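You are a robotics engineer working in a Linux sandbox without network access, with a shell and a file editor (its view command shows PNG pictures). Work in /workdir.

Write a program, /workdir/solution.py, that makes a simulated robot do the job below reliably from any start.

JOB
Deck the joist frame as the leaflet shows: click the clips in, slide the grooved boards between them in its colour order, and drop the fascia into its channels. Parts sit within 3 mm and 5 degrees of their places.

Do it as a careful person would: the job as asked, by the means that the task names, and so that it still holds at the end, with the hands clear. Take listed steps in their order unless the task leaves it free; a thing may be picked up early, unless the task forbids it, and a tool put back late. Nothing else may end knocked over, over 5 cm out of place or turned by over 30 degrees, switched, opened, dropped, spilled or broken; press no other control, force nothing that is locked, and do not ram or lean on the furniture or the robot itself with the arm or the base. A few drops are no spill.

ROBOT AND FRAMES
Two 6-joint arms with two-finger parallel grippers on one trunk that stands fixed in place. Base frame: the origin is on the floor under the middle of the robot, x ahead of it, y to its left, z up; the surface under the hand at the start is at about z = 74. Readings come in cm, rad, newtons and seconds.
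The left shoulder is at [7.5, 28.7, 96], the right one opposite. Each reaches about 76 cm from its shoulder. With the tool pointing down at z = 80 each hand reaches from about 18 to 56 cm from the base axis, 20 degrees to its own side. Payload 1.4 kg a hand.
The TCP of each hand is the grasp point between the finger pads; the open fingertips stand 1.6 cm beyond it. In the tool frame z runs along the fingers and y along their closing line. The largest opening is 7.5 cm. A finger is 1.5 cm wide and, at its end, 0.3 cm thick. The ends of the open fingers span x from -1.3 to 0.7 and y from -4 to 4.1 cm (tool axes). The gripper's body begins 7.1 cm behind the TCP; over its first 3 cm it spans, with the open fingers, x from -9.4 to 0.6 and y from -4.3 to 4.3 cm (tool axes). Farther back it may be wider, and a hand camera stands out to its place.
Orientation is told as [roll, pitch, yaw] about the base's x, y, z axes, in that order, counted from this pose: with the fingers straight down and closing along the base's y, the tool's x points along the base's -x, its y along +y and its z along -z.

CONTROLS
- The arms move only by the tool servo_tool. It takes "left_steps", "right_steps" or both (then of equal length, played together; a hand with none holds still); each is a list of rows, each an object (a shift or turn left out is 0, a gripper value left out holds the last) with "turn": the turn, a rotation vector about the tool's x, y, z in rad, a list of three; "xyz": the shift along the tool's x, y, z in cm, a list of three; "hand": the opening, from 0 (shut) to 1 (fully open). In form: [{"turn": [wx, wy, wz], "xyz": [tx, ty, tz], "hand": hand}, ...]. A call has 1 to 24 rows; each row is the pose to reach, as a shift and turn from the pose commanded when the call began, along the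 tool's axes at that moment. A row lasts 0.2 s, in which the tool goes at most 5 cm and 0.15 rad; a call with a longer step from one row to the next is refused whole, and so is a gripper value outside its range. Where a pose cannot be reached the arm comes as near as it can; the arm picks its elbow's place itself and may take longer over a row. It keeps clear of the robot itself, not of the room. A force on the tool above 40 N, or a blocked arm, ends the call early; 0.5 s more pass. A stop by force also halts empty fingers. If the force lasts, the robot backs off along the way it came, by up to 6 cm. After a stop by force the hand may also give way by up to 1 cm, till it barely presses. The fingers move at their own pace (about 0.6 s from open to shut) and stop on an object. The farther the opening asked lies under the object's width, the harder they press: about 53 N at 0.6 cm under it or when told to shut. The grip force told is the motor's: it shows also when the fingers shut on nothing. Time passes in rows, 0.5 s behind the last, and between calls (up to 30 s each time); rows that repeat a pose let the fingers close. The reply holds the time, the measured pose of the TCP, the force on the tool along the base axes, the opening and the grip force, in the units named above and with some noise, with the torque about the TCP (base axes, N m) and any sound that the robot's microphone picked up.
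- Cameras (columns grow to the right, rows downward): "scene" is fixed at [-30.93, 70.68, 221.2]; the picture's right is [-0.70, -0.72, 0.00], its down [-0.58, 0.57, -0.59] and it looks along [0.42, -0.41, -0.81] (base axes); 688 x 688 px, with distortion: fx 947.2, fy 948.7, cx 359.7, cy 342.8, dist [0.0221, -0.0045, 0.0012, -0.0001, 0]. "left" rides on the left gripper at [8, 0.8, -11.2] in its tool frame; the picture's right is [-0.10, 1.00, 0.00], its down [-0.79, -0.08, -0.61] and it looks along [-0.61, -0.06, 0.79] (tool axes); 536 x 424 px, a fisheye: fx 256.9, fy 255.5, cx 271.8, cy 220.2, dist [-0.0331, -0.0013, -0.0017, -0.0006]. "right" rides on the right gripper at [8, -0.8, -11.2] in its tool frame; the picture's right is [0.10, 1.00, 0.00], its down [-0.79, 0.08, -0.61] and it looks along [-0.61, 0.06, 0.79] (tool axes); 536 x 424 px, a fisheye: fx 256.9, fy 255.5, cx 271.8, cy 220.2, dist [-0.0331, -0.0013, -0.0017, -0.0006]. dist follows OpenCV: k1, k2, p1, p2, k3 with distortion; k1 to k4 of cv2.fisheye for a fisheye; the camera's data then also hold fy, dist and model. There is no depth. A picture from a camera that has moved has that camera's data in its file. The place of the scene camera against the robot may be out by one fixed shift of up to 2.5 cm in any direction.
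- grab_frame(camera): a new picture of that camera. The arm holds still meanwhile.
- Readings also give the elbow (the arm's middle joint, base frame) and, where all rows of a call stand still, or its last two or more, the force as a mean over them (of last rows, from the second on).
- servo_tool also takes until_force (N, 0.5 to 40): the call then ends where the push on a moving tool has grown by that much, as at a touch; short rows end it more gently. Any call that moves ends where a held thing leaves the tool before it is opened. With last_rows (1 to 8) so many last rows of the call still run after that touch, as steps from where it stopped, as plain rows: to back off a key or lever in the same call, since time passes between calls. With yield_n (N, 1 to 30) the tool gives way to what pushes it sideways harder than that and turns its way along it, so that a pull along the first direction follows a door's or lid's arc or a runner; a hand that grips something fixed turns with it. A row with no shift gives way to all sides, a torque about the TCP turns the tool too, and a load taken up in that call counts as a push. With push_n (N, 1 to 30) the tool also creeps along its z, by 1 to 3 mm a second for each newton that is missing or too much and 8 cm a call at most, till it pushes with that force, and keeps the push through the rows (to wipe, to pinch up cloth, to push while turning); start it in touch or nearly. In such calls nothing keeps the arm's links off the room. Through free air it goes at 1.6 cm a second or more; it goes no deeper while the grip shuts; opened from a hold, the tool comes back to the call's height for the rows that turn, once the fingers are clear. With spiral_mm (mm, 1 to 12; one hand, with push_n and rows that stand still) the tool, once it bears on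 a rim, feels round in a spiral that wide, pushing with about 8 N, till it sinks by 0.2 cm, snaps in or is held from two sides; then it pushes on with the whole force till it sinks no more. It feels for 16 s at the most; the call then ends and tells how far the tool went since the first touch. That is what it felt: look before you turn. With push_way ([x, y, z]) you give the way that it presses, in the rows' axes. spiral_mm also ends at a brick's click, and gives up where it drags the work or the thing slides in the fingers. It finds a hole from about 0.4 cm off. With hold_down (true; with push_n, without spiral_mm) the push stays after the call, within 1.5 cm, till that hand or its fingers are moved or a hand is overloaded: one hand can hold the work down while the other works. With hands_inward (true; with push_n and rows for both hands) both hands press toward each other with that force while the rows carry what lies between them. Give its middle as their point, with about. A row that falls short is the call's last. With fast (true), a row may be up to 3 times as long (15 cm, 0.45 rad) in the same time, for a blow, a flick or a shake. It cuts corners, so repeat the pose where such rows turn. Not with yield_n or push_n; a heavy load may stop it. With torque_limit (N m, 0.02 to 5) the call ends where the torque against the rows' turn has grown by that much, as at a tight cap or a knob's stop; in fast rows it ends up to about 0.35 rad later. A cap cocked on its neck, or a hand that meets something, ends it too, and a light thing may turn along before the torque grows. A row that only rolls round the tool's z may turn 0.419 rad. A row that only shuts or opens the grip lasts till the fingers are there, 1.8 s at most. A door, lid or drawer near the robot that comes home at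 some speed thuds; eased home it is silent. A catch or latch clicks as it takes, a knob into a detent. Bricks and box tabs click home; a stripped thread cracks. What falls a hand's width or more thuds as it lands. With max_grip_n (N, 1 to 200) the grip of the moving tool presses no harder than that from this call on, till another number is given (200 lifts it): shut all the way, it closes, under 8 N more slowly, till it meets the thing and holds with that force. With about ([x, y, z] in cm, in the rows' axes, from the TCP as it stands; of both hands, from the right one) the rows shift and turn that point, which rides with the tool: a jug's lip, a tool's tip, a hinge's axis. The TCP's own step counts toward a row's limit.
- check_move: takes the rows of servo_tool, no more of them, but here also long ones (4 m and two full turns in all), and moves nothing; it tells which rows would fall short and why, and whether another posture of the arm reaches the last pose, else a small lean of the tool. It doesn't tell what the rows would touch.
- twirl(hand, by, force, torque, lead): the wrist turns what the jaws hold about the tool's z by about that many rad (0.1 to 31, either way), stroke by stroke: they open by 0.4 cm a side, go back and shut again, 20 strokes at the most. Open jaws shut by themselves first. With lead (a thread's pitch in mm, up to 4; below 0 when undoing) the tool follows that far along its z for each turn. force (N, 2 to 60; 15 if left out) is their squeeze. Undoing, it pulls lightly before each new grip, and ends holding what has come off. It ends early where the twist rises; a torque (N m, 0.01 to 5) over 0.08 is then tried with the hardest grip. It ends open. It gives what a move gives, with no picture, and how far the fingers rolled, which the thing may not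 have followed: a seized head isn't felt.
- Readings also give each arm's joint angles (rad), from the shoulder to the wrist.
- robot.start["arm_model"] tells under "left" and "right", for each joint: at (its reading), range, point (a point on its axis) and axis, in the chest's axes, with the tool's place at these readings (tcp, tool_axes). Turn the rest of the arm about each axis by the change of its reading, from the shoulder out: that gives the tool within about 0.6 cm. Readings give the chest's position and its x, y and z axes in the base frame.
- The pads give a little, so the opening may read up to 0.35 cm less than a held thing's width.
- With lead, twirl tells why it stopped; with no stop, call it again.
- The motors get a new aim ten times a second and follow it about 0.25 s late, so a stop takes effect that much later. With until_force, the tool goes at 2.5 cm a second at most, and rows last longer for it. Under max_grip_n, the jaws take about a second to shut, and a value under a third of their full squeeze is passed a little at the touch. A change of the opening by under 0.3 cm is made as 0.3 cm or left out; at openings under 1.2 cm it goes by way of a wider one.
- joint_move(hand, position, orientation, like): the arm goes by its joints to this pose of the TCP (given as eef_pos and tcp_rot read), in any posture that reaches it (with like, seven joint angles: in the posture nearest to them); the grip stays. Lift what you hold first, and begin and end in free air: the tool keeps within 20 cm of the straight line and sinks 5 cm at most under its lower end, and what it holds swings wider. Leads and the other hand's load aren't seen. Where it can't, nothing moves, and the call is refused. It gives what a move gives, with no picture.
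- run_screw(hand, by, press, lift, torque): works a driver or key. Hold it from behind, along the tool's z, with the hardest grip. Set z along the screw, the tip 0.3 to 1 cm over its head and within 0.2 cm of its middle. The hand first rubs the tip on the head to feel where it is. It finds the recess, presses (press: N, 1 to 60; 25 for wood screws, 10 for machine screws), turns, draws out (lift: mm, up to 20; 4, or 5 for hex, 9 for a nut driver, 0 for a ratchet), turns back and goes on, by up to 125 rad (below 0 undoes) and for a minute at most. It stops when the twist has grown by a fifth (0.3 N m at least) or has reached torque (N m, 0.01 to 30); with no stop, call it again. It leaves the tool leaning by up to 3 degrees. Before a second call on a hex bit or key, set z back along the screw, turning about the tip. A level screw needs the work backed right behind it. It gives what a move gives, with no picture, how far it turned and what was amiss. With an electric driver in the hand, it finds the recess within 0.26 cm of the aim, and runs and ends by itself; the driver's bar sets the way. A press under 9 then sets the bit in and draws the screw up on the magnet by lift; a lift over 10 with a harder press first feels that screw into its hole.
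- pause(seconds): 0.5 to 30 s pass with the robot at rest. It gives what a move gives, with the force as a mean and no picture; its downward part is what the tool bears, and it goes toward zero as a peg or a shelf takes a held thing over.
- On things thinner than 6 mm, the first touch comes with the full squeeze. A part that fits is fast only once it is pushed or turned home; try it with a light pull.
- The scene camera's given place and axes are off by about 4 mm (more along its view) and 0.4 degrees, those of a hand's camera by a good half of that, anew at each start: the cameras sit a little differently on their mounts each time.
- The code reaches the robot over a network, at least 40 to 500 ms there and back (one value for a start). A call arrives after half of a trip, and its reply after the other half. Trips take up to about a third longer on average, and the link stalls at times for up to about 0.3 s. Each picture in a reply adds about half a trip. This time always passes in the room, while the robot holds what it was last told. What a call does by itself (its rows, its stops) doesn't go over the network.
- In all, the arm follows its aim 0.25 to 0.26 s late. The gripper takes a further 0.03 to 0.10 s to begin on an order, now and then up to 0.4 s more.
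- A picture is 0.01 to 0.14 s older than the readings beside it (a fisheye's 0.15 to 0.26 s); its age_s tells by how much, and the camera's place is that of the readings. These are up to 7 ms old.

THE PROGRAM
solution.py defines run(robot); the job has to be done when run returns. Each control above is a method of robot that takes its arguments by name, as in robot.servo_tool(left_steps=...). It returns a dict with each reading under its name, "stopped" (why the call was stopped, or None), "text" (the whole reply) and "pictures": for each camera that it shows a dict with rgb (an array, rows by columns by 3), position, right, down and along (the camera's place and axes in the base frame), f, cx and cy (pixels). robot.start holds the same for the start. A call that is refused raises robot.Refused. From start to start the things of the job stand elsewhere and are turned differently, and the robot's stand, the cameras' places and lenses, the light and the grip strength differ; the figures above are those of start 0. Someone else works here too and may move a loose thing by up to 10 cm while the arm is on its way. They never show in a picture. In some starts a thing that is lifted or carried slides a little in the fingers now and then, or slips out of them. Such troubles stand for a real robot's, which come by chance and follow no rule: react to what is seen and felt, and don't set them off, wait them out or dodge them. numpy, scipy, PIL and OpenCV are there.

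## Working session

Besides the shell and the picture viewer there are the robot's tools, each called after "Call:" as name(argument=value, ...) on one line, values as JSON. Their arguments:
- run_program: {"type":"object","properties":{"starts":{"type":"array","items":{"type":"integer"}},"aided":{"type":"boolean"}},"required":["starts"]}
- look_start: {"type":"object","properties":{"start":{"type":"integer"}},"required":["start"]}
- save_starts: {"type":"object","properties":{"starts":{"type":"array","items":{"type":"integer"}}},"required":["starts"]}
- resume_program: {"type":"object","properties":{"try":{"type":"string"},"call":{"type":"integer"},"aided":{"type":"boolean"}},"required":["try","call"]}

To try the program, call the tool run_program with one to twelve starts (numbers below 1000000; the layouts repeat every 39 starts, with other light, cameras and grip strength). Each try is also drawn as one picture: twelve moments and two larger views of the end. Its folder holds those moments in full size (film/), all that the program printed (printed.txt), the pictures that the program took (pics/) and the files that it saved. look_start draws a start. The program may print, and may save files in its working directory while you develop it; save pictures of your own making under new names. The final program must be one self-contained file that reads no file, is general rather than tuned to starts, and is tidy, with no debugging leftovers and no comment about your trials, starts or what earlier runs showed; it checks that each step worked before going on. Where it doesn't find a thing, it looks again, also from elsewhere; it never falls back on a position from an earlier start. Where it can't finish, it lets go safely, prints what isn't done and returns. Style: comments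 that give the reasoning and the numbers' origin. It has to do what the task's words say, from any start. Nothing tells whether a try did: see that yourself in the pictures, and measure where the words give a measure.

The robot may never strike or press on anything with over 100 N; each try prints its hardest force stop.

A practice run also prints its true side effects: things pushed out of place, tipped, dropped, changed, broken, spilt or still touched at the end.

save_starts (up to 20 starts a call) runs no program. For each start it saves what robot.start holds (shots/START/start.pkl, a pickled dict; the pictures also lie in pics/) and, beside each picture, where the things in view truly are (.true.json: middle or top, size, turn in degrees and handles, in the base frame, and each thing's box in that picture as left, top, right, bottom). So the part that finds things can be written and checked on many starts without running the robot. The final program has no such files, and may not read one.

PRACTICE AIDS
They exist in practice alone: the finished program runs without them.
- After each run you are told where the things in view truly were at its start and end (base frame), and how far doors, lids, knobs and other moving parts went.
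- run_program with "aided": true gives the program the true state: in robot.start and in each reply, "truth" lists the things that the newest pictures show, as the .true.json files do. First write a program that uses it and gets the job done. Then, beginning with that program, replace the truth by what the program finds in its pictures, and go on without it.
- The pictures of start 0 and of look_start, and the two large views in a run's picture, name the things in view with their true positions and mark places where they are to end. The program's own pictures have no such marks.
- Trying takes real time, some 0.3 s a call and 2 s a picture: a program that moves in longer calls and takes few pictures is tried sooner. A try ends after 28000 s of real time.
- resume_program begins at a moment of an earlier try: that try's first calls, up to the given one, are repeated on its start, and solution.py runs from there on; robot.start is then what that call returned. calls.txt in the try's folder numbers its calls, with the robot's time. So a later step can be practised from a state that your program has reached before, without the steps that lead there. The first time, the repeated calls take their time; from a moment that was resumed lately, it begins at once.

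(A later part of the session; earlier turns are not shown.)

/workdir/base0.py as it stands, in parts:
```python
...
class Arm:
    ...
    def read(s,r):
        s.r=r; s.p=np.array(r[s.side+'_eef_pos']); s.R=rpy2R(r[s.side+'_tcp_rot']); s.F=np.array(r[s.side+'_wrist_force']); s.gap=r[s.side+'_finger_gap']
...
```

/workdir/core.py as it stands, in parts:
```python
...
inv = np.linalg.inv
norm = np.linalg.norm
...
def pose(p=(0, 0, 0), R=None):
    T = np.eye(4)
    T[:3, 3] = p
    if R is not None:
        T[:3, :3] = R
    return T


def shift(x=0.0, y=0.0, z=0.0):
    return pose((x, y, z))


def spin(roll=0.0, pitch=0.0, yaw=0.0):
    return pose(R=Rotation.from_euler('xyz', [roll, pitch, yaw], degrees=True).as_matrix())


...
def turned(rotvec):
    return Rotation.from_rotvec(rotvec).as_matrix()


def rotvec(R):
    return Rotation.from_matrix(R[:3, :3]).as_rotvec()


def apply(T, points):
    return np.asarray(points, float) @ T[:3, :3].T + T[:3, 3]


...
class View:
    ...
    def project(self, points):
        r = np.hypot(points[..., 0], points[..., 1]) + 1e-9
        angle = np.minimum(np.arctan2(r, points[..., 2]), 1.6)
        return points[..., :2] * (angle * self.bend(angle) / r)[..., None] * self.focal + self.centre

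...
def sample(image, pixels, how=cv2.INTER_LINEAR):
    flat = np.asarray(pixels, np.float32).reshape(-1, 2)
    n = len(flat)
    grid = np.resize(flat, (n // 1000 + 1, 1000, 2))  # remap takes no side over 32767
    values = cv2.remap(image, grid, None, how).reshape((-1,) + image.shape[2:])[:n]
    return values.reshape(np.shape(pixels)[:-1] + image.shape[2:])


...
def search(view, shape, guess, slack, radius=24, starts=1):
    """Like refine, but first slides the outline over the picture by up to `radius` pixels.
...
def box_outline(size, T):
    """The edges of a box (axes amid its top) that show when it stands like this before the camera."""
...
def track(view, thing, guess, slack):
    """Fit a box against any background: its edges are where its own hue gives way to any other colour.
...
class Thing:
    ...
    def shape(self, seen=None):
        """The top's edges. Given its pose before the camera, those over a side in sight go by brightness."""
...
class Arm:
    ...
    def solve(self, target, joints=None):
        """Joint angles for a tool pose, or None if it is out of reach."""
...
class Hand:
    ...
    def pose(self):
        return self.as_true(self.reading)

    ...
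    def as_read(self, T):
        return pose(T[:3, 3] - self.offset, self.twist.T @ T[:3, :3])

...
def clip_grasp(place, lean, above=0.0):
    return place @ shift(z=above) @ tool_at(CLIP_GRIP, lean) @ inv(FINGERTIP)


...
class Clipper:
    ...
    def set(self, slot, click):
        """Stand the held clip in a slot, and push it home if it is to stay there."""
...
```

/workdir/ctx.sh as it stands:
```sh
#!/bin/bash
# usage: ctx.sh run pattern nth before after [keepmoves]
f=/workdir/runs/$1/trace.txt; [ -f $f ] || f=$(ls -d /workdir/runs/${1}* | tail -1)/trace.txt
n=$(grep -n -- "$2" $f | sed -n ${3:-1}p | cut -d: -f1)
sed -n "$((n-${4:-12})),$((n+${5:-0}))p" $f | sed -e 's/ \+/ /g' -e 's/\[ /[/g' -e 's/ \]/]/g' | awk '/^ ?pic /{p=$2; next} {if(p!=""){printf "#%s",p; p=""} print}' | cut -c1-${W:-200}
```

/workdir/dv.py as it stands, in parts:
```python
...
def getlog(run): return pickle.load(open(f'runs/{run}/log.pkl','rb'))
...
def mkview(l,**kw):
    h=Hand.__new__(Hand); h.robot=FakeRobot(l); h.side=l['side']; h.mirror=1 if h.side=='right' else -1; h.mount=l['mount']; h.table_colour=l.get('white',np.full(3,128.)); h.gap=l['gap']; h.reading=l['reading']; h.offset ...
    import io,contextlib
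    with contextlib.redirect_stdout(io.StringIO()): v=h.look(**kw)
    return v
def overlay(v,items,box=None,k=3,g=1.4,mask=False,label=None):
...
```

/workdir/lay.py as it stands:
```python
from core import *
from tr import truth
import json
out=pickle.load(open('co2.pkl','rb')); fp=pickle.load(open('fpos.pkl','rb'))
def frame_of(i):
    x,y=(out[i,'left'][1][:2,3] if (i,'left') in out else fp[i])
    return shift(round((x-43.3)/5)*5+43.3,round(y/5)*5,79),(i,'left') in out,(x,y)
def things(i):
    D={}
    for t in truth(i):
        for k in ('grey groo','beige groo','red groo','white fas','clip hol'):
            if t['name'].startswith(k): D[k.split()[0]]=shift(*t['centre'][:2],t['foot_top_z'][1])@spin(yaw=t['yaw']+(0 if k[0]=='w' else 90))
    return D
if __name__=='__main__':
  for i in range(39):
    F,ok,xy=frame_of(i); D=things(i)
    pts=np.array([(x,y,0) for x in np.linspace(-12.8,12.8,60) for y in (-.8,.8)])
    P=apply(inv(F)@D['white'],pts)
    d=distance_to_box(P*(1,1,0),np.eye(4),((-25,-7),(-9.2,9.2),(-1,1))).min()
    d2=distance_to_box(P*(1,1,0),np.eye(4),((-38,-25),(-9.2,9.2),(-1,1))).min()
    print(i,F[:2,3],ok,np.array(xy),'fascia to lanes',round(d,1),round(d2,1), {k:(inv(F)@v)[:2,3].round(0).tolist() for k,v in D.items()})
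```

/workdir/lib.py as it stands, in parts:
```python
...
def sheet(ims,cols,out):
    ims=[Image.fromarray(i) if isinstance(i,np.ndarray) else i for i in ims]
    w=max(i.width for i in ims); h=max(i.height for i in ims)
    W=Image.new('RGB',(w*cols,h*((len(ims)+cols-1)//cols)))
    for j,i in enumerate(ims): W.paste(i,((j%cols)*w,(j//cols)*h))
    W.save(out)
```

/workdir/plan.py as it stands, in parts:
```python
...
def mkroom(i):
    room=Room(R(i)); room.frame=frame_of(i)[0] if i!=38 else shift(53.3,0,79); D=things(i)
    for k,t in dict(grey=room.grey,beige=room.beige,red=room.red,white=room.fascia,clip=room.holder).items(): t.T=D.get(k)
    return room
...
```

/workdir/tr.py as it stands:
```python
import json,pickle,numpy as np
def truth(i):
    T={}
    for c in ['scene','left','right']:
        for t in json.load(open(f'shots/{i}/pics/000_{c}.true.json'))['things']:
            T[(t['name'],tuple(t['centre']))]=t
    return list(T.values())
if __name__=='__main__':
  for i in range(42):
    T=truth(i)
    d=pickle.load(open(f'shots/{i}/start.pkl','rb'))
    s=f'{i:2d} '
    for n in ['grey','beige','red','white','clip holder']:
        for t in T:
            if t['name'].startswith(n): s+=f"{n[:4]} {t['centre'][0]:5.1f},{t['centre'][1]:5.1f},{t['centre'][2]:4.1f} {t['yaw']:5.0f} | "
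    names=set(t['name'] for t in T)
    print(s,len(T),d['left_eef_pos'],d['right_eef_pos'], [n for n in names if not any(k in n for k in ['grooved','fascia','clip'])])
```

```bash
cd /workdir && cat > k2.py <<'E'
from plan import *
room=mkroom(11); h=room.right; a=h.arm
print(a.pivots,a.axes,a.home,a.limits)
for e in np.arange(0,1.6,0.1):
    q=a.home.copy(); q[2]=e
    T=np.eye(4); piv=[]
    for axis,p,R in zip(a.axes,a.pivots,turned(a.axes*(q-a.home)[:,None])):
        piv.append(apply(T,p)); T=T@pose(p-R@p,R)
    print(round(e,1),round(norm(piv[3]-piv[1]),2),end=' | ')
h.twist=turned(np.radians([1.5,-1.4,0.3])); h.offset=np.array([-.2,0,.3])
print()
for lean in (30,35,40,45,50):
    for y in (-14.6,-8.2,-1.8):
        js=[a.solve(h.as_read(clip_grasp(shift(63.2,y,79),lean,z))) for z in (0,3.5)]
        print(lean,y,[None if j is None else round(j[2],2) for j in js],end=' ; ')
    print()
E
python k2.py
```

```text
[[  6.01 -30.    91.92]
 [  7.31 -31.52  96.01]
 [  8.18 -32.54 122.38]
 [ 24.55 -51.72 123.01]
 [ 27.16 -54.79 115.65]
 [ 24.6  -51.83 112.08]] [[ 0.    0.    1.  ]
 [ 0.76  0.65  0.  ]
 [ 0.76  0.65  0.  ]
 [ 0.76  0.65  0.  ]
 [-0.65  0.76 -0.01]
 [ 0.   -0.01 -1.  ]] [-0.86  0.05  1.74  1.35  1.58 -0.86] [[-2.58 -1.54  0.03 -1.54  0.03 -2.06]
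 [ 3.02  2.06  3.05  1.54  3.11  2.06]]
0.0 51.26 | 0.1 51.5 | 0.2 51.62 | 0.3 51.61 | 0.4 51.46 | 0.5 51.19 | 0.6 50.8 | 0.7 50.27 | 0.8 49.62 | 0.9 48.85 | 1.0 47.95 | 1.1 46.93 | 1.2 45.8 | 1.3 44.55 | 1.4 43.19 | 1.5 41.73 | 
30 -14.6 [np.float64(0.67), np.float64(0.5)] ; 30 -8.2 [None, None] ; 30 -1.8 [None, None] ; 
35 -14.6 [np.float64(0.96), np.float64(0.88)] ; 35 -8.2 [np.float64(0.64), np.float64(0.46)] ; 35 -1.8 [None, None] ; 
40 -14.6 [np.float64(1.17), np.float64(1.11)] ; 40 -8.2 [np.float64(0.93), np.float64(0.85)] ; 40 -1.8 [None, None] ; 
45 -14.6 [np.float64(1.33), np.float64(1.29)] ; 45 -8.2 [np.float64(1.13), np.float64(1.08)] ; 45 -1.8 [np.float64(0.78), np.float64(0.69)] ; 
50 -14.6 [np.float64(1.47), np.float64(1.43)] ; 50 -8.2 [np.float64(1.29), np.float64(1.25)] ; 50 -1.8 [np.float64(1.0), np.float64(0.95)] ; 
```

```bash
cd /workdir && W=420 ./ctx.sh 030_start22 "Setback" 1 16 12 | grep -v "frame 0\.\|frame 1\.";  W=420 ./ctx.sh 027_start15 "Setback" 1 6 0
```

```text
 put [0.3 -0.07 0.01] [-0.37 -1.25 -0.28]
 r t=462.0 n=3 at [22.42 17.4 75.99] lag [0.07 0.62 1.39] F [-0.3 -1.3 0.5] gap 6.86/0 
 r t=464.1 n=7 at [22.53 17.4 80.05] lag [0.18 0.62 0.45] F [0.7 2.2 -1.2] gap 6.86/0 
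FETCH red board left 0 (np.float64(3.985164711261503), 180) (np.float64(5.500000000000026), 0)
 r t=467.6 n=14 at [25.14 -11.14 93.54] lag [0.06 0.53 0.09] F [1. 2.6 0.9] gap 6.86/0 
 r t=471.0 n=14 at [27.65 -44.84 100.81] lag [-0.35 0.16 -1.19] F [-0.6 0.2 -0.3] gap 6.86/0 
 l t=476.1 n=22 at [22.8 30.8 82.21] lag [0.3 0.04 0.11] F [-1. 0.2 1.1] gap 6.86/0 
#72 red board 0.99/134 moved [-0.17 -0.27 -0.01] [-0.03 0.14 -0.32]
 at [22.19 24.49 76.5] [0. 0. -90.73] twist [-1.69 -1.06 -1.96]
 l t=477.6 n=5 at [22.54 30.73 80.67] lag [0.57 -0.12 1.68] F [0.1 1.1 0.5] gap 6.86/0 ["left hand out of reach, approached as far as the arm can: row 3 (row 3: the arm would meet the robot's body; short by 1.2 cm and 0.0 rad)"]
#73 red board 0.98/126 moved [0.07 -0.01 0.06] [-0.13 0.14 -0.13]
 at [22.21 24.38 76.5] [0. 0. -90.85] twist [-1.82 -1.19 -1.96]
 l t=478.8 n=6 at [22.57 30.7 80.59] lag [0.26 -0.09 4.49] F [-0.9 0.9 0.4] gap 6.86/0 ["left hand out of reach, approached as far as the arm can: row 1 (row 1: the arm would meet the robot's body; short by 0.4 cm and 0.0 rad)"]
 l t=480.8 n=7 at [22.45 30.75 85.23] lag [-0.12 0.05 -0.36] F [0.7 0.9 -1.1] gap 6.86/0 
Setback: the fingers do not get astride the red board.
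! 480.8 471.0 the fingers do not get astride the red board
 l t=485.9 n=22 at [30.99 27. 101.82] lag [-0.01 -0. -0.18] F [-0.9 0.6 -1.4] gap 6.86/0 
 l t=487.4 n=3 at [30.99 27.01 101.83] lag [-0.01 0.01 -0.17] F [-0.3 0. -1.2] gap 7.46/0 
 r t=489.8 n=9 at [30.81 -27.14 101.89] lag [-0.19 -0.14 -0.11] F [-0.6 0. -0.9] gap 6.86/0 
 r t=491.1 n=3 at [30.81 -27.13 101.9] lag [-0.19 -0.13 -0.1] F [-0.2 -0.4 -1.3] gap 7.46/0 
 review fascia [0.81]
 review red board []
 review clip holder [1. 1.]
 r t=426.1 n=3 at [22.78 11.21 80.47] lag [0.21 -0.33 1.37] F [0.4 0.5 0.7] gap 6.89/0 ["right hand out of reach, approached as far as the arm can: row 1 (row 1: the arm would meet the robot's body; short by 0.8 cm and 0.017 rad)"]
#78 red board 1.00/111 moved [-0.03 0.12 -0.03] [0.1 0.06 0.23]
 at [25.66 17.13 76.5] [0. 0. 60.48] twist [-3.03 -1.55 -2.72]
 r t=426.9 n=6 at [22.82 11.22 80.47] lag [0.32 -0.34 4.37] F [-0.6 0.2 0.6] gap 6.89/0 ["right hand out of reach, approached as far as the arm can: row 1 (row 1: the arm would meet the robot's body; short by 0.4 cm and 0.0 rad)"]
 r t=428.9 n=7 at [22.79 11.05 84.42] lag [-0.03 -0.17 -1.05] F [0.1 0.5 -0.7] gap 6.89/0 
Setback: the fingers do not get astride the red board.
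```

```bash
cd /workdir && W=200 ./ctx.sh 030_start16 "Setback" 1 16 22
```

```text
 frame 0.93/192 offset [0.11 0.01 -0.07] twist [-0.7 -2.14 1.96]
 frame 0.92/195 offset [0.04 -0.01 0.07] twist [-1.23 -0.02 -1.36]
 review fascia [1.]
 review red board [0.99 1.]
 review clip holder [1. 1.]
 review beige board [1. 1.]
 review grey board [0.93 0.98]
RELOCATE grey board left 5 [3. 21. -2.5] [0. 0. 0.]
 r t=309.5 n=9 at [27.96 -44.94 101.81] lag [-0.04 0.06 -0.19] F [-0.9 0.8 -0.6] gap 7.47/0 
 l t=313.3 n=16 at [59.12 16.27 82.81] lag [0.22 0.16 0.61] F [0.4 1. 1.2] gap 6.9/0 
#51 grey board 0.89/134 moved [0.32 0.19 -0.35] [-0.02 -0.4 -0.12]
 at [66.1 17.64 76.5] [0. 0. 10.36] twist [-0.74 -1.74 1.97]
 l t=315.2 n=6 at [59.05 16.29 79.14] lag [0.19 0.1 0.55] F [-0.9 0.1 0.2] gap 6.9/0 
#52 grey board 0.69/134 moved [0.07 0.06 -0.01] [0.09 -0.27 0.11]
Setback: the grey board is not where it was.
! 315.2 309.5 the grey board is not where it was
 l t=319.3 n=17 at [31.24 26.93 101.92] lag [0.24 -0.07 -0.08] F [3. -0.2 2.1] gap 6.9/0 
 l t=320.5 n=3 at [31.17 26.94 101.94] lag [0.17 -0.06 -0.06] F [1.2 -0.2 -0.4] gap 7.5/0 
 r t=322.9 n=9 at [30.67 -27.1 101.69] lag [-0.33 -0.1 -0.31] F [0. -0.1 -0.5] gap 7.47/0 
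#54 frame 0.94/195 offset [0.13 -0.06 -0.08] twist [-0.67 -2.2 1.74]
 frame 0.95/195 offset [0.05 -0.08 0.09] twist [-1.26 0.01 -1.4]
 review fascia [1.]
 review red board [0.99 1.]
 review clip holder [1. 1.]
 review beige board [1. 1.]
 review grey board []
 grey board 0.92/134 like 0.96
 grey board 0.90/134 like 0.96
 grey board 0.91/134 like 0.96
 grey board 0.83/134 like 0.96
spotted grey board [65.91 17.36 76.5] [0. 0. 10.32]
RELOCATE grey board left 5 [3. 21. -2.5] [0. 0. 0.]
 r t=326.8 n=9 at [27.81 -45. 102.15] lag [-0.19 0. 0.15] F [-0.4 1. -0.4] gap 7.47/0 
 l t=330.5 n=16 at [59.11 16.18 82.53] lag [0.21 0.1 0.33] F [0.4 -0.3 0.7] gap 6.9/0 
```

```bash
cd /workdir && cat > q9.py <<'E'
from dv import *
import sys
L=getlog(sys.argv[1]); ims=[]
for i in map(int,sys.argv[2:]):
    l=L[i]; v=mkview(l); ims.append(overlay(v,[],(20,0,516,424),1.5,mask=False,label=i))
sheet(ims,min(3,len(ims)) if len(ims)!=4 else 2,'v/a.png')
E
python q9.py 030_start16 51 52
```

```text
(no output)
```

View /workdir/v/a.png

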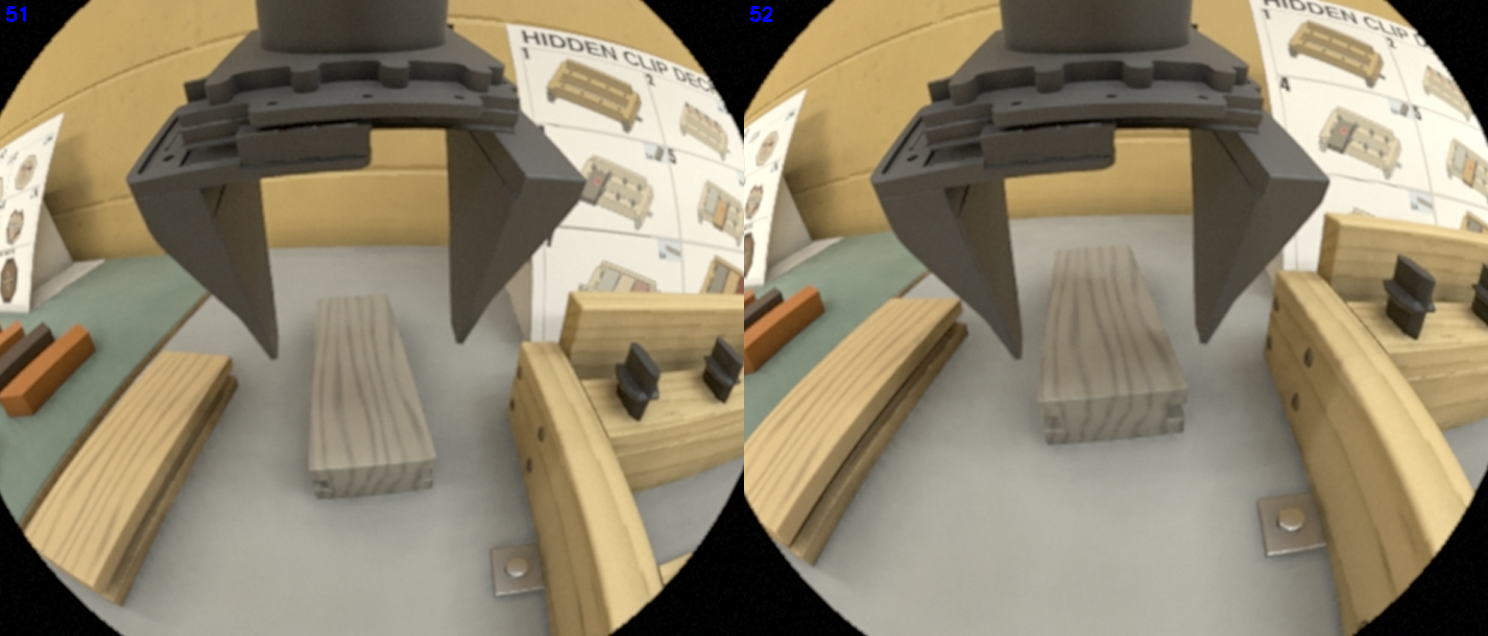

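```bash
cd /workdir && cat > q10.py <<'E'
from dv import *
from plan import mkroom
import sys,re,glob,time
room=mkroom(3)
names={t.name:t for t in room.loose}
for run in sorted(glob.glob('runs/030_start*')):
    run=run[5:]; L=getlog(run); lines=open(f'runs/{run}/trace.txt').read().split('\n'); out=[]
    for k,line in enumerate(lines):
        m=re.match(r'\s+pic (\d+)',line)
        if not m: continue
        i=int(m[1]); n=re.match(r'\s+(\w+ board) ([\d.]+)/(\d+) moved',lines[k+1])
        if not n: continue
        a=re.match(r'\s+at \[(.*?)\] \[(.*?)\]',lines[k+2])
        if a: p=np.array(a[1].split(),float); yaw=float(a[2].split()[2])
        l=L[i]; v=mkview(l); th=names[n[1]]; cam=l['pose']@l['mount']; guess=inv(cam)@shift(*p)@spin(yaw=yaw)
        f=search(v,th.shape(guess),guess,(1,1,.7,2,2,4)); g=track(v,th,f.T,(0.3,0.3,0.3,1,1,1.5)); h=track(v,th,guess@shift(4,0,0),(0.3,0.3,0.3,1,1,1.5))
        d=inv(f.T)@g.T
        out.append(f'{i}{n[1][0]} {f.share:.2f}>{g.share:.2f} d{norm(d[:3,3]):.2f}/{np.degrees(norm(rotvec(d))):.1f} x{h.share:.2f}')
    print(run,' | '.join(out))
E
python q10.py
```

```text
030_start0 67g 0.93>0.81 d0.08/0.1 x0.38 | 68g 0.82>0.64 d0.05/0.3 x0.32 | 69g 0.91>0.92 d0.08/0.2 x0.37 | 70g 0.90>0.82 d0.05/0.2 x0.34 | 81b 1.00>0.99 d0.14/0.1 x0.51 | 82b 0.97>0.98 d0.13/0.1 x0.50 | 95r 1.00>0.98 d0.19/0.5 x0.47 | 96r 1.00>0.96 d0.16/0.3 x0.46
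030_start1 77g 0.96>0.94 d0.07/0.2 x0.50 | 78g 0.94>0.89 d0.07/0.2 x0.49 | 88b 1.00>0.98 d0.15/0.1 x0.66 | 89b 1.00>0.97 d0.14/0.1 x0.64 | 90b 1.00>0.99 d0.13/0.1 x0.44 | 91b 0.97>0.97 d0.13/0.1 x0.58 | 103r 1.00>0.98 d0.19/0.2 x0.40 | 104r 1.00>0.97 d0.17/0.2 x0.47
030_start11 97g 0.96>0.93 d0.08/0.1 x0.54 | 98g 0.87>0.85 d0.08/0.2 x0.50 | 108b 0.97>0.98 d0.14/0.1 x0.69 | 109b 0.95>0.97 d0.13/0.1 x0.64 | 119r 0.99>0.97 d0.21/0.2 x0.59 | 120r 1.00>0.94 d0.20/0.2 x0.45
030_start12 
030_start15 54g 0.95>0.97 d0.07/0.3 x0.51 | 55g 0.99>0.95 d0.07/0.2 x0.49 | 66b 0.99>0.99 d0.13/0.1 x0.53 | 67b 1.00>0.99 d0.19/0.4 x0.53
030_start16 51g 0.89>0.91 d0.07/0.2 x0.39 | 52g 0.67>0.89 d0.10/0.3 x0.56 | 55g 0.87>0.88 d0.07/0.4 x0.40 | 56g 0.67>0.86 d0.10/0.2 x0.63 | 59g 0.91>0.92 d0.07/0.3 x0.40 | 60g 0.68>0.88 d0.05/0.3 x0.55 | 63g 0.87>0.89 d0.05/0.2 x0.38 | 64g 0.65>0.88 d0.04/0.2 x0.57 | 67g 0.87>0.90 d0.08/0.2 x0.36 | 68g 0.65>0.88 d0.04/0.2 x0.54 | 71g 0.90>0.88 d0.07/0.4 x0.39 | 72g 0.64>0.90 d0.12/0.1 x0.62
030_start22 45g 0.94>0.95 d0.01/0.3 x0.49 | 46g 0.91>0.91 d0.11/0.3 x0.49 | 57b 0.99>0.99 d0.14/0.3 x0.52 | 58b 1.00>0.99 d0.19/0.1 x0.50 | 70r 1.00>0.97 d0.19/0.3 x0.64 | 71r 0.98>0.95 d0.18/0.2 x0.58 | 72r 0.99>0.95 d0.20/0.5 x0.54 | 73r 0.98>0.95 d0.23/0.5 x0.60
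030_start26 55g 0.95>0.94 d0.08/0.5 x0.49 | 56g 1.00>0.94 d0.09/0.2 x0.50 | 68b 0.98>0.99 d0.10/0.2 x0.53 | 69b 0.97>0.98 d0.11/0.1 x0.65 | 70b 0.99>0.99 d0.10/0.2 x0.59 | 71b 1.00>0.98 d0.19/0.4 x0.53 | 82r 1.00>1.00 d0.17/0.5 x0.54 | 83r 1.00>0.99 d0.23/0.8 x0.50
030_start34 
030_start37 50g 0.99>0.91 d0.05/0.4 x0.46 | 51g 0.94>0.92 d0.16/0.9 x0.46
030_start7 106g 0.98>0.91 d0.08/0.1 x0.39 | 107g 0.95>0.89 d0.09/0.2 x0.38 | 119b 1.00>0.98 d0.12/0.1 x0.44 | 120b 0.99>0.97 d0.12/0.3 x0.51
030_start9 
```

```bash
cd /workdir && python - <<'E'
from dv import *
L=getlog('030_start15'); l=[l for l in L if 'blocks' in l][3]; print(type(l['truth'])); t=l['truth']; print(t[:2] if isinstance(t,list) else t)
E
```

```text
<class 'list'>
[{'name': 'grey grooved board', 'centre': [36.4, 1.3, 80.2], 'size': [5.6, 17.0, 2.5], 'yaw': -90.0, 'tilt': 1, 'foot_top_z': [78.9, 81.6]}, {'name': 'beige grooved board', 'centre': [52.1, 29.4, 75.2], 'size': [5.6, 17.0, 2.5], 'yaw': -89.0, 'tilt': 0, 'foot_top_z': [74.0, 76.5]}]
```

```bash
cd /workdir && cat > acc.py <<'E'
from dv import *
from plan import mkroom
from lay import frame_of
import sys,glob
room=mkroom(3); names={t.name:t for t in room.loose}
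def truth_of(l):
    key={'grey board':'grey gr','beige board':'beige gr','red board':'red gr','fascia':'white fascia'}[l['name']]
    return next((t for t in l['truth'] or [] if t['name'].startswith(key)),None)
def true_frame(L):
    for l in L[::-1]:
        c=[t['centre'] for t in l['truth'] or [] if 'deck clip' in t['name'] and abs(t['centre'][2]-79.6)<.05]
        if len(c)==8: return np.array([*np.round((np.mean(c,0)[:2]-(3.2,0))/5)*5+(3.22,0),79])
def errs(run,refit=None):
    L=getlog(run); F=true_frame(L); out=[]
    for i,l in enumerate(L):
        if 'blocks' not in l or not truth_of(l): continue
        t=truth_of(l); T=inv(l['frame'])@l['camera']@(refit(l) if refit else l['held']); c=apply(T,(0,0,-l['size'][2]/2))
        out.append((i,l['name'],l['side'],c-(t['centre']-F),(inv(l['frame'])@l['camera'])[:3,3]-c,c))
    return out
if __name__=='__main__':
  for run in sys.argv[1:]:
    E=errs(run)
    for name in dict.fromkeys(e[1] for e in E):
        e=[x for x in E if x[1]==name]; d=np.array([x[3] for x in e]); ray=e[0][4]/norm(e[0][4])
        print(run[4:],name[:5],e[0][2][0],len(e),'first',d[0],'med',np.median(d,0),'last',d[-1],'max',np.abs(d).max(0),'eye',e[0][4].round())
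E
python acc.py 030_start{0,1,7,11,15,22,26,37} | sed -e 's/ \+/ /g'
```

```text
start0 grey r 7 first [ 0.07 0.09 -0.03] med [ 0.01 -0.06 0.07] last [-0.13 -0.06 0.08] max [0.13 0.13 0.16] eye [ 2. -20. 17.]
start0 beige r 9 first [ 0.07 0.15 -0.06] med [ 0.11 -0.02 -0.03] last [-0.01 -0.07 0.09] max [0.14 0.16 0.12] eye [ 3. -20. 16.]
start0 red b r 6 first [ 0.13 0.23 -0.14] med [-0. 0.05 -0.05] last [-0.12 -0.05 -0. ] max [0.13 0.28 0.14] eye [ 3. -20. 17.]
start0 fasci l 7 first [ 0.16 0.07 -0.06] med [ 0.03 0.07 -0.02] last [ 0.04 0.06 -0.06] max [0.16 0.13 0.07] eye [-16. 16. 18.]
start1 grey r 6 first [ 0.01 0.06 -0.01] med [ 0.05 -0.11 0.05] last [-0. -0.12 0.06] max [0.14 0.15 0.15] eye [ 2. -20. 16.]
start1 beige r 8 first [ 0.18 0.11 -0.06] med [ 0.15 -0.05 0.12] last [ 0.16 -0.01 0.12] max [0.18 0.2 0.19] eye [ 0. -20. 17.]
start1 red b r 8 first [ 0.17 0.37 -0.39] med [ 0.13 0.06 -0.16] last [ 0.03 -0.08 -0.03] max [0.25 0.37 0.39] eye [ 1. -20. 21.]
start1 fasci l 6 first [ 0.2 -0.04 -0.19] med [ 0.13 -0.04 -0.14] last [ 0.2 -0.13 -0.21] max [0.2 0.13 0.21] eye [-17. 16. 19.]
start7 grey r 8 first [-0. -0.04 0.08] med [ 0. -0.04 0.03] last [ 0.02 -0.08 0. ] max [0.25 0.22 0.24] eye [ -4. -22. 22.]
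start7 beige r 40 first [ 0.02 -0.07 0.12] med [-0.3 -0.13 0.1 ] last [-0.17 -0.15 0.09] max [0.35 0.17 0.14] eye [ 1. -21. 17.]
start11 grey r 6 first [0.06 0.02 0.09] med [-0.01 -0.01 0.01] last [-0.05 -0.07 0. ] max [0.08 0.12 0.13] eye [ 1. -21. 18.]
start11 beige r 6 first [ 0.16 0.1 -0.02] med [ 0.08 -0.08 -0. ] last [-0.07 -0.11 0.01] max [0.16 0.15 0.16] eye [ -3. -19. 17.]
start11 red b r 6 first [ 0.05 0.47 -0.42] med [ 0.12 0.17 -0.2 ] last [0.16 0.01 0.04] max [0.16 0.47 0.42] eye [ 7. -23. 20.]
start11 fasci l 6 first [ 0.11 -0.03 -0.05] med [ 0.06 -0.02 0.01] last [ 0.13 -0.03 -0.02] max [0.13 0.07 0.08] eye [-16. 16. 19.]
start15 grey r 7 first [ 0.02 -0.21 0.31] med [-0.08 -0.09 0.07] last [ 0.02 0.02 -0.03] max [0.09 0.21 0.32] eye [ 7. -27. 21.]
start15 beige r 41 first [ 0.05 -0.03 0.09] med [-0.32 -0.11 0.1 ] last [-0.4 -0.18 0.05] max [0.41 0.46 0.57] eye [ -0. -20. 21.]
start22 grey r 7 first [ 0.05 -0.22 0.26] med [ 0.05 -0.07 0.09] last [ 0.12 -0.02 0.06] max [0.12 0.22 0.26] eye [ 7. -27. 21.]
start22 beige r 6 first [ 0.02 -0.14 0.18] med [ 0. -0.11 0.07] last [-0.11 -0.11 -0.02] max [0.11 0.18 0.18] eye [ 6. -25. 21.]
start26 grey r 8 first [-0.03 0.02 0.01] med [ 0. -0.05 0.07] last [ 0.05 -0.08 0.07] max [0.1 0.12 0.19] eye [ 2. -25. 17.]
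start26 beige r 7 first [ 0.01 -0.05 0.21] med [ 0.01 -0.05 0.08] last [ 0.01 -0. -0. ] max [0.09 0.08 0.21] eye [ -3. -20. 20.]
start26 red b r 8 first [ 0.09 0.32 -0.23] med [ 0.01 0.03 -0.03] last [ 0.04 -0.09 -0.02] max [0.1 0.32 0.23] eye [ 7. -24. 22.]
start26 fasci r 6 first [ 0.07 0. -0.01] med [ 0.05 -0.03 -0.01] last [ 0.03 -0.02 0. ] max [0.08 0.09 0.03] eye [-15. -17. 18.]
start37 grey r 19 first [ 0.56 1.48 -0.64] med [ 4.81 2.56 -1.66] last [16.84 2.56 4.92] max [16.88 2.79 4.95] eye [ -3. -22. 20.]
```

```bash
cd /workdir && cat > q11.py <<'E'
from dv import *
import sys
ims=[]
for a in sys.argv[1:]:
    run,i=a.split(':'); l=getlog(run)[int(i)]; v=mkview(l); v.blocks=l['blocks']; sh=box_outline(l['size'],l['held'])
    px=v.project(apply(l['held'],sh.points)); c=(px.min(0)+px.max(0))/2; c=np.clip(c,(110,80),(426,344))
    ims.append(overlay(v,[(sh,l['held'])],(c[0]-110,c[1]-80,c[0]+110,c[1]+80),4,label=a[4:]))
sheet(ims,2,'v/a.png')
E
grep -n -B3 "push again" runs/030_start15/trace.txt | grep pic | head -1; grep -n -B4 "push again" runs/030_start7/trace.txt | grep pic | head -1;  grep -A8 POST runs/030_start37/trace.txt | cut -c1-120
```

```text
890-   pic 127 right
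POST 0.068 apart 7.0 [-10. -19.  17.] lean 20 yaw 0
   r t=322.2 n=19 at [33.16  2.14 95.47] lag [-0.19 -0.31 -0.53] F [-0.5  0.2 -0.2] gap 1.48/0  ['stops so far: 1']
   pic 52 right
   frame 0.97/186 offset [ 0.34 -0.27 -0.21] twist [-1.64 -0.66 -0.72]
   pic 53 right
   watch 0.61/96 off [ 0.83  0.72 -0.64] [ 1.11 -0.51 -0.47]
   l t=324.0 n=4 at [20.54 20.79 82.53] lag [-0.33  0.42 -0.06] F [-0.8  0.7 -1.3] gap 5.58/51  ['stops so far: 1']
   pic 54 right
   watch 0.73/88 off [ 0.01 -0.11 -0.12] [-0.02  0.17  0.24]
```

```bash
cd /workdir && python q11.py 030_start15:80 030_start7:127 030_start37:53 030_start37:54; W=300 ./ctx.sh 030_start37 "stops so far" 1 6 1
```

```text
#37 clip 0.92/48 moved [0.12 0. 0.05] [-0.12 -2.76 0.08]
 frame 0.81/215 offset [0.37 -0.51 -0.56] twist [-1.5 -1.1 -0.71]
 clip at [-0.09 0.01 1.61] [-0.2 -2.75 0.33]
 r t=214.8 n=7 at [37.02 18.28 82.64] lag [-0.54 -0.44 -0.46] F [0. 0.4 0.2] gap 0.55/51 
 clip at [-0. 0.05 0.53] [0.05 -3.04 0.39]
 r t=221.8 n=24 at [37.04 18.28 82.13] lag [9.51 11.21 15.05] F [1.8 1.9 1.3] gap 0.55/51 {'until_force': 22} ["right hand out of reach, approached as far as the arm can: row 16 (row 16: the arm would meet the robot's body; short by 0.5 cm and 0.017 rad)", 'heard: snap', 'stops so far: 1', 'stopped 
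 r t=223.2 n=3 at [36.89 18.27 81.97] lag [-0.15 -0.01 -0.16] F [0.5 0.5 0.8] gap 1.65/0 ['stops so far: 1']Traceback (most recent call last):
  File "/workdir/q11.py", line 5, in <module>
    run,i=a.split(':'); l=getlog(run)[int(i)]; v=mkview(l); v.blocks=l['blocks']; sh=box_outline(l['size'],l['held'])
                                                                     ~^^^^^^^^^^
KeyError: 'blocks'
```

View /workdir/v/a.png

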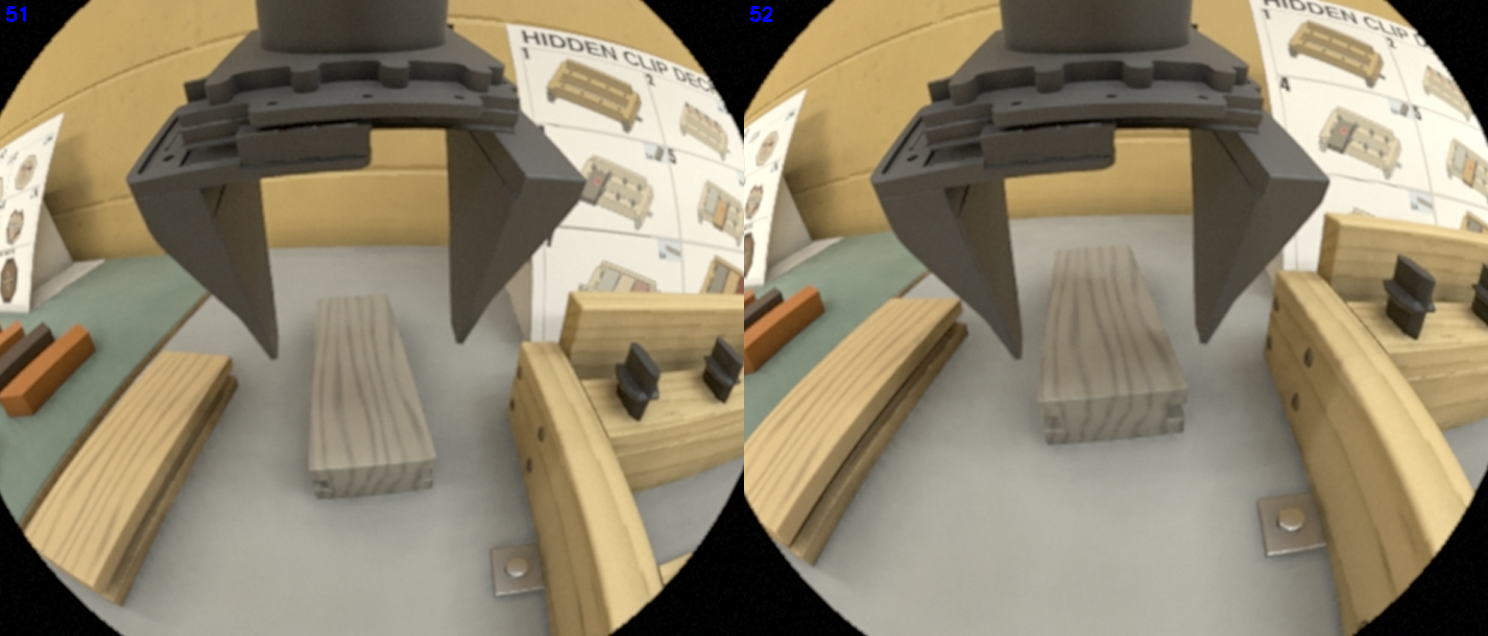

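```bash
cd /workdir && python q11.py 030_start15:82 030_start7:128 030_start37:53 030_start37:54
```

```text
(no output)
```

View /workdir/v/a.png

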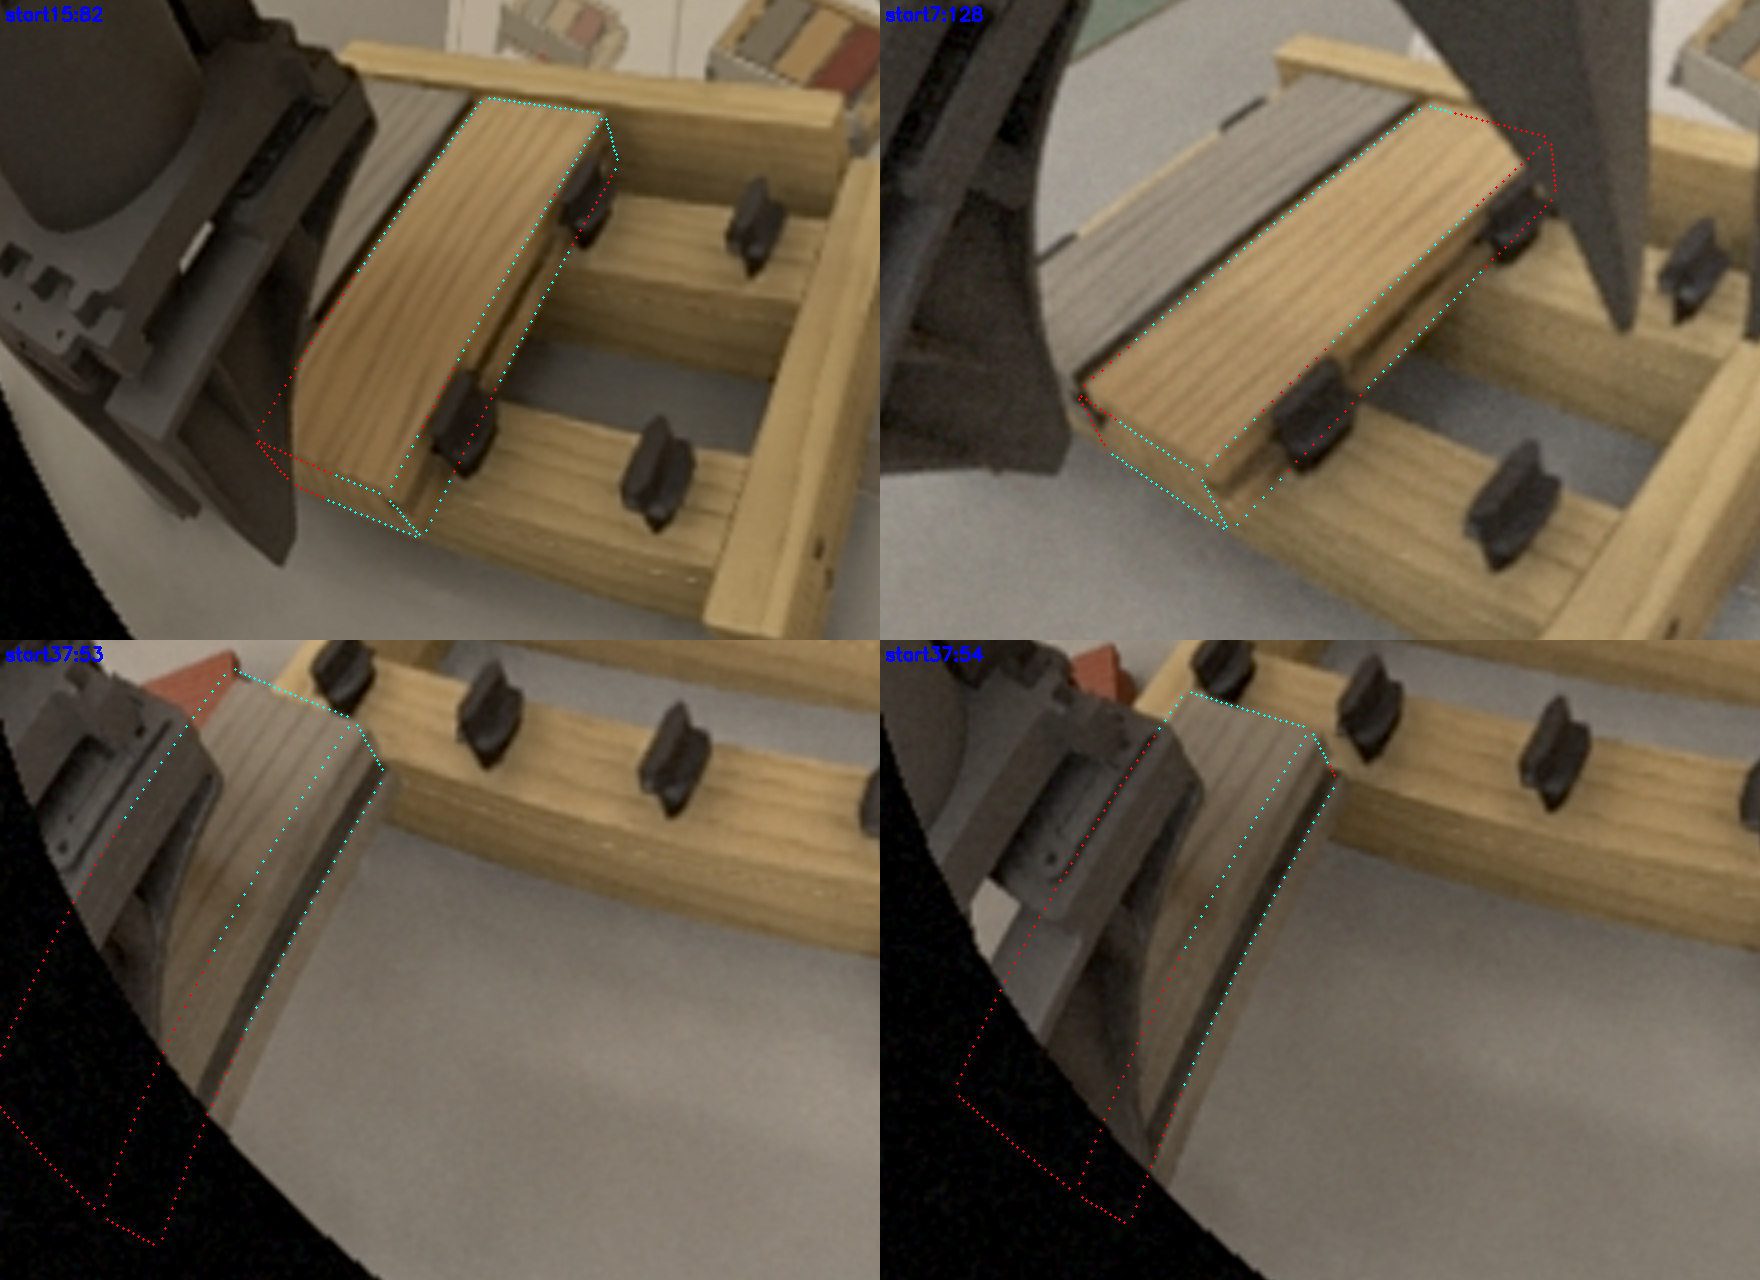

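```bash
cd /workdir && cat > q12.py <<'E'
from dv import *
zs=np.arange(0.3,-2.9,-0.1)
print('z   ',' '.join(f'{-z:4.1f}' for z in zs))
for run in ('030_start0','030_start1','030_start11','030_start26'):
    L=getlog(run); done=set()
    for i,l in enumerate(L):
        if 'blocks' not in l or l['name']=='fascia' or l['name'] in done: continue
        done.add(l['name']); l=L[i+1]; v=mkview(l); T=l['held']; s=np.sign(inv(T)[1,3])
        P=np.array([[(x,s*2.8,z) for x in np.arange(2,7.5,.25)] for z in zs])
        print(l['name'][:4],' '.join(f'{x:4.0f}' for x in sample(v.colour,v.project(apply(T,P))).mean((1,2))))
E
python q12.py
```

```text
z    -0.3 -0.2 -0.1  0.0  0.1  0.2  0.3  0.4  0.5  0.6  0.7  0.8  0.9  1.0  1.1  1.2  1.3  1.4  1.5  1.6  1.7  1.8  1.9  2.0  2.1  2.2  2.3  2.4  2.5  2.6  2.7  2.8
grey   85   83   78   71   64   59   57   58   58   57   53   46   39   34   33   32   33   36   45   55   61   64   63   62   61   60   60   59   59   59   59   59
beig  107  105   99   89   79   73   71   71   72   72   67   57   46   40   38   38   39   43   54   68   77   81   80   79   78   77   75   73   70   68   67   67
red    66   64   59   51   43   37   35   36   36   36   34   30   24   19   17   16   17   21   27   33   38   38   37   36   35   36   40   48   58   65   69   71
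grey   88   85   80   73   66   60   58   58   59   58   54   47   39   33   30   30   31   35   44   54   62   66   66   65   64   63   62   61   60   60   60   60
beig  108  105   98   88   78   72   71   71   72   71   65   55   46   41   40   40   41   46   57   69   77   79   79   78   77   76   74   70   66   63   62   62
red    54   51   46   41   36   32   31   30   30   29   27   25   21   18   17   16   17   19   23   27   30   31   31   31   31   33   37   43   50   57   62   64
grey   96   93   88   80   73   67   65   65   66   65   61   54   45   39   36   35   36   40   49   60   68   72   72   71   70   69   68   66   63   62   61   61
beig  113  110  103   92   81   74   72   72   72   71   67   58   48   41   37   36   37   43   53   65   74   78   78   78   77   75   72   67   61   57   54   53
red    67   66   60   52   43   38   36   36   37   37   34   28   22   18   17   17   18   22   28   34   37   38   37   36   36   36   40   48   57   65   69   71
grey   76   74   71   67   62   58   56   56   57   57   54   45   33   25   25   26   26   29   36   48   58   62   63   62   61   60   59   58   56   55   55   55
beig   87   85   82   79   75   71   70   70   70   69   65   58   48   40   34   32   33   39   48   60   69   75   77   77   76   75   72   70   67   64   63   62
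red    42   41   39   35   32   29   28   29   29   29   27   23   18   14   12   11   12   15   19   25   28   30   30   29   29   31   36   45   56   65   70   72
```

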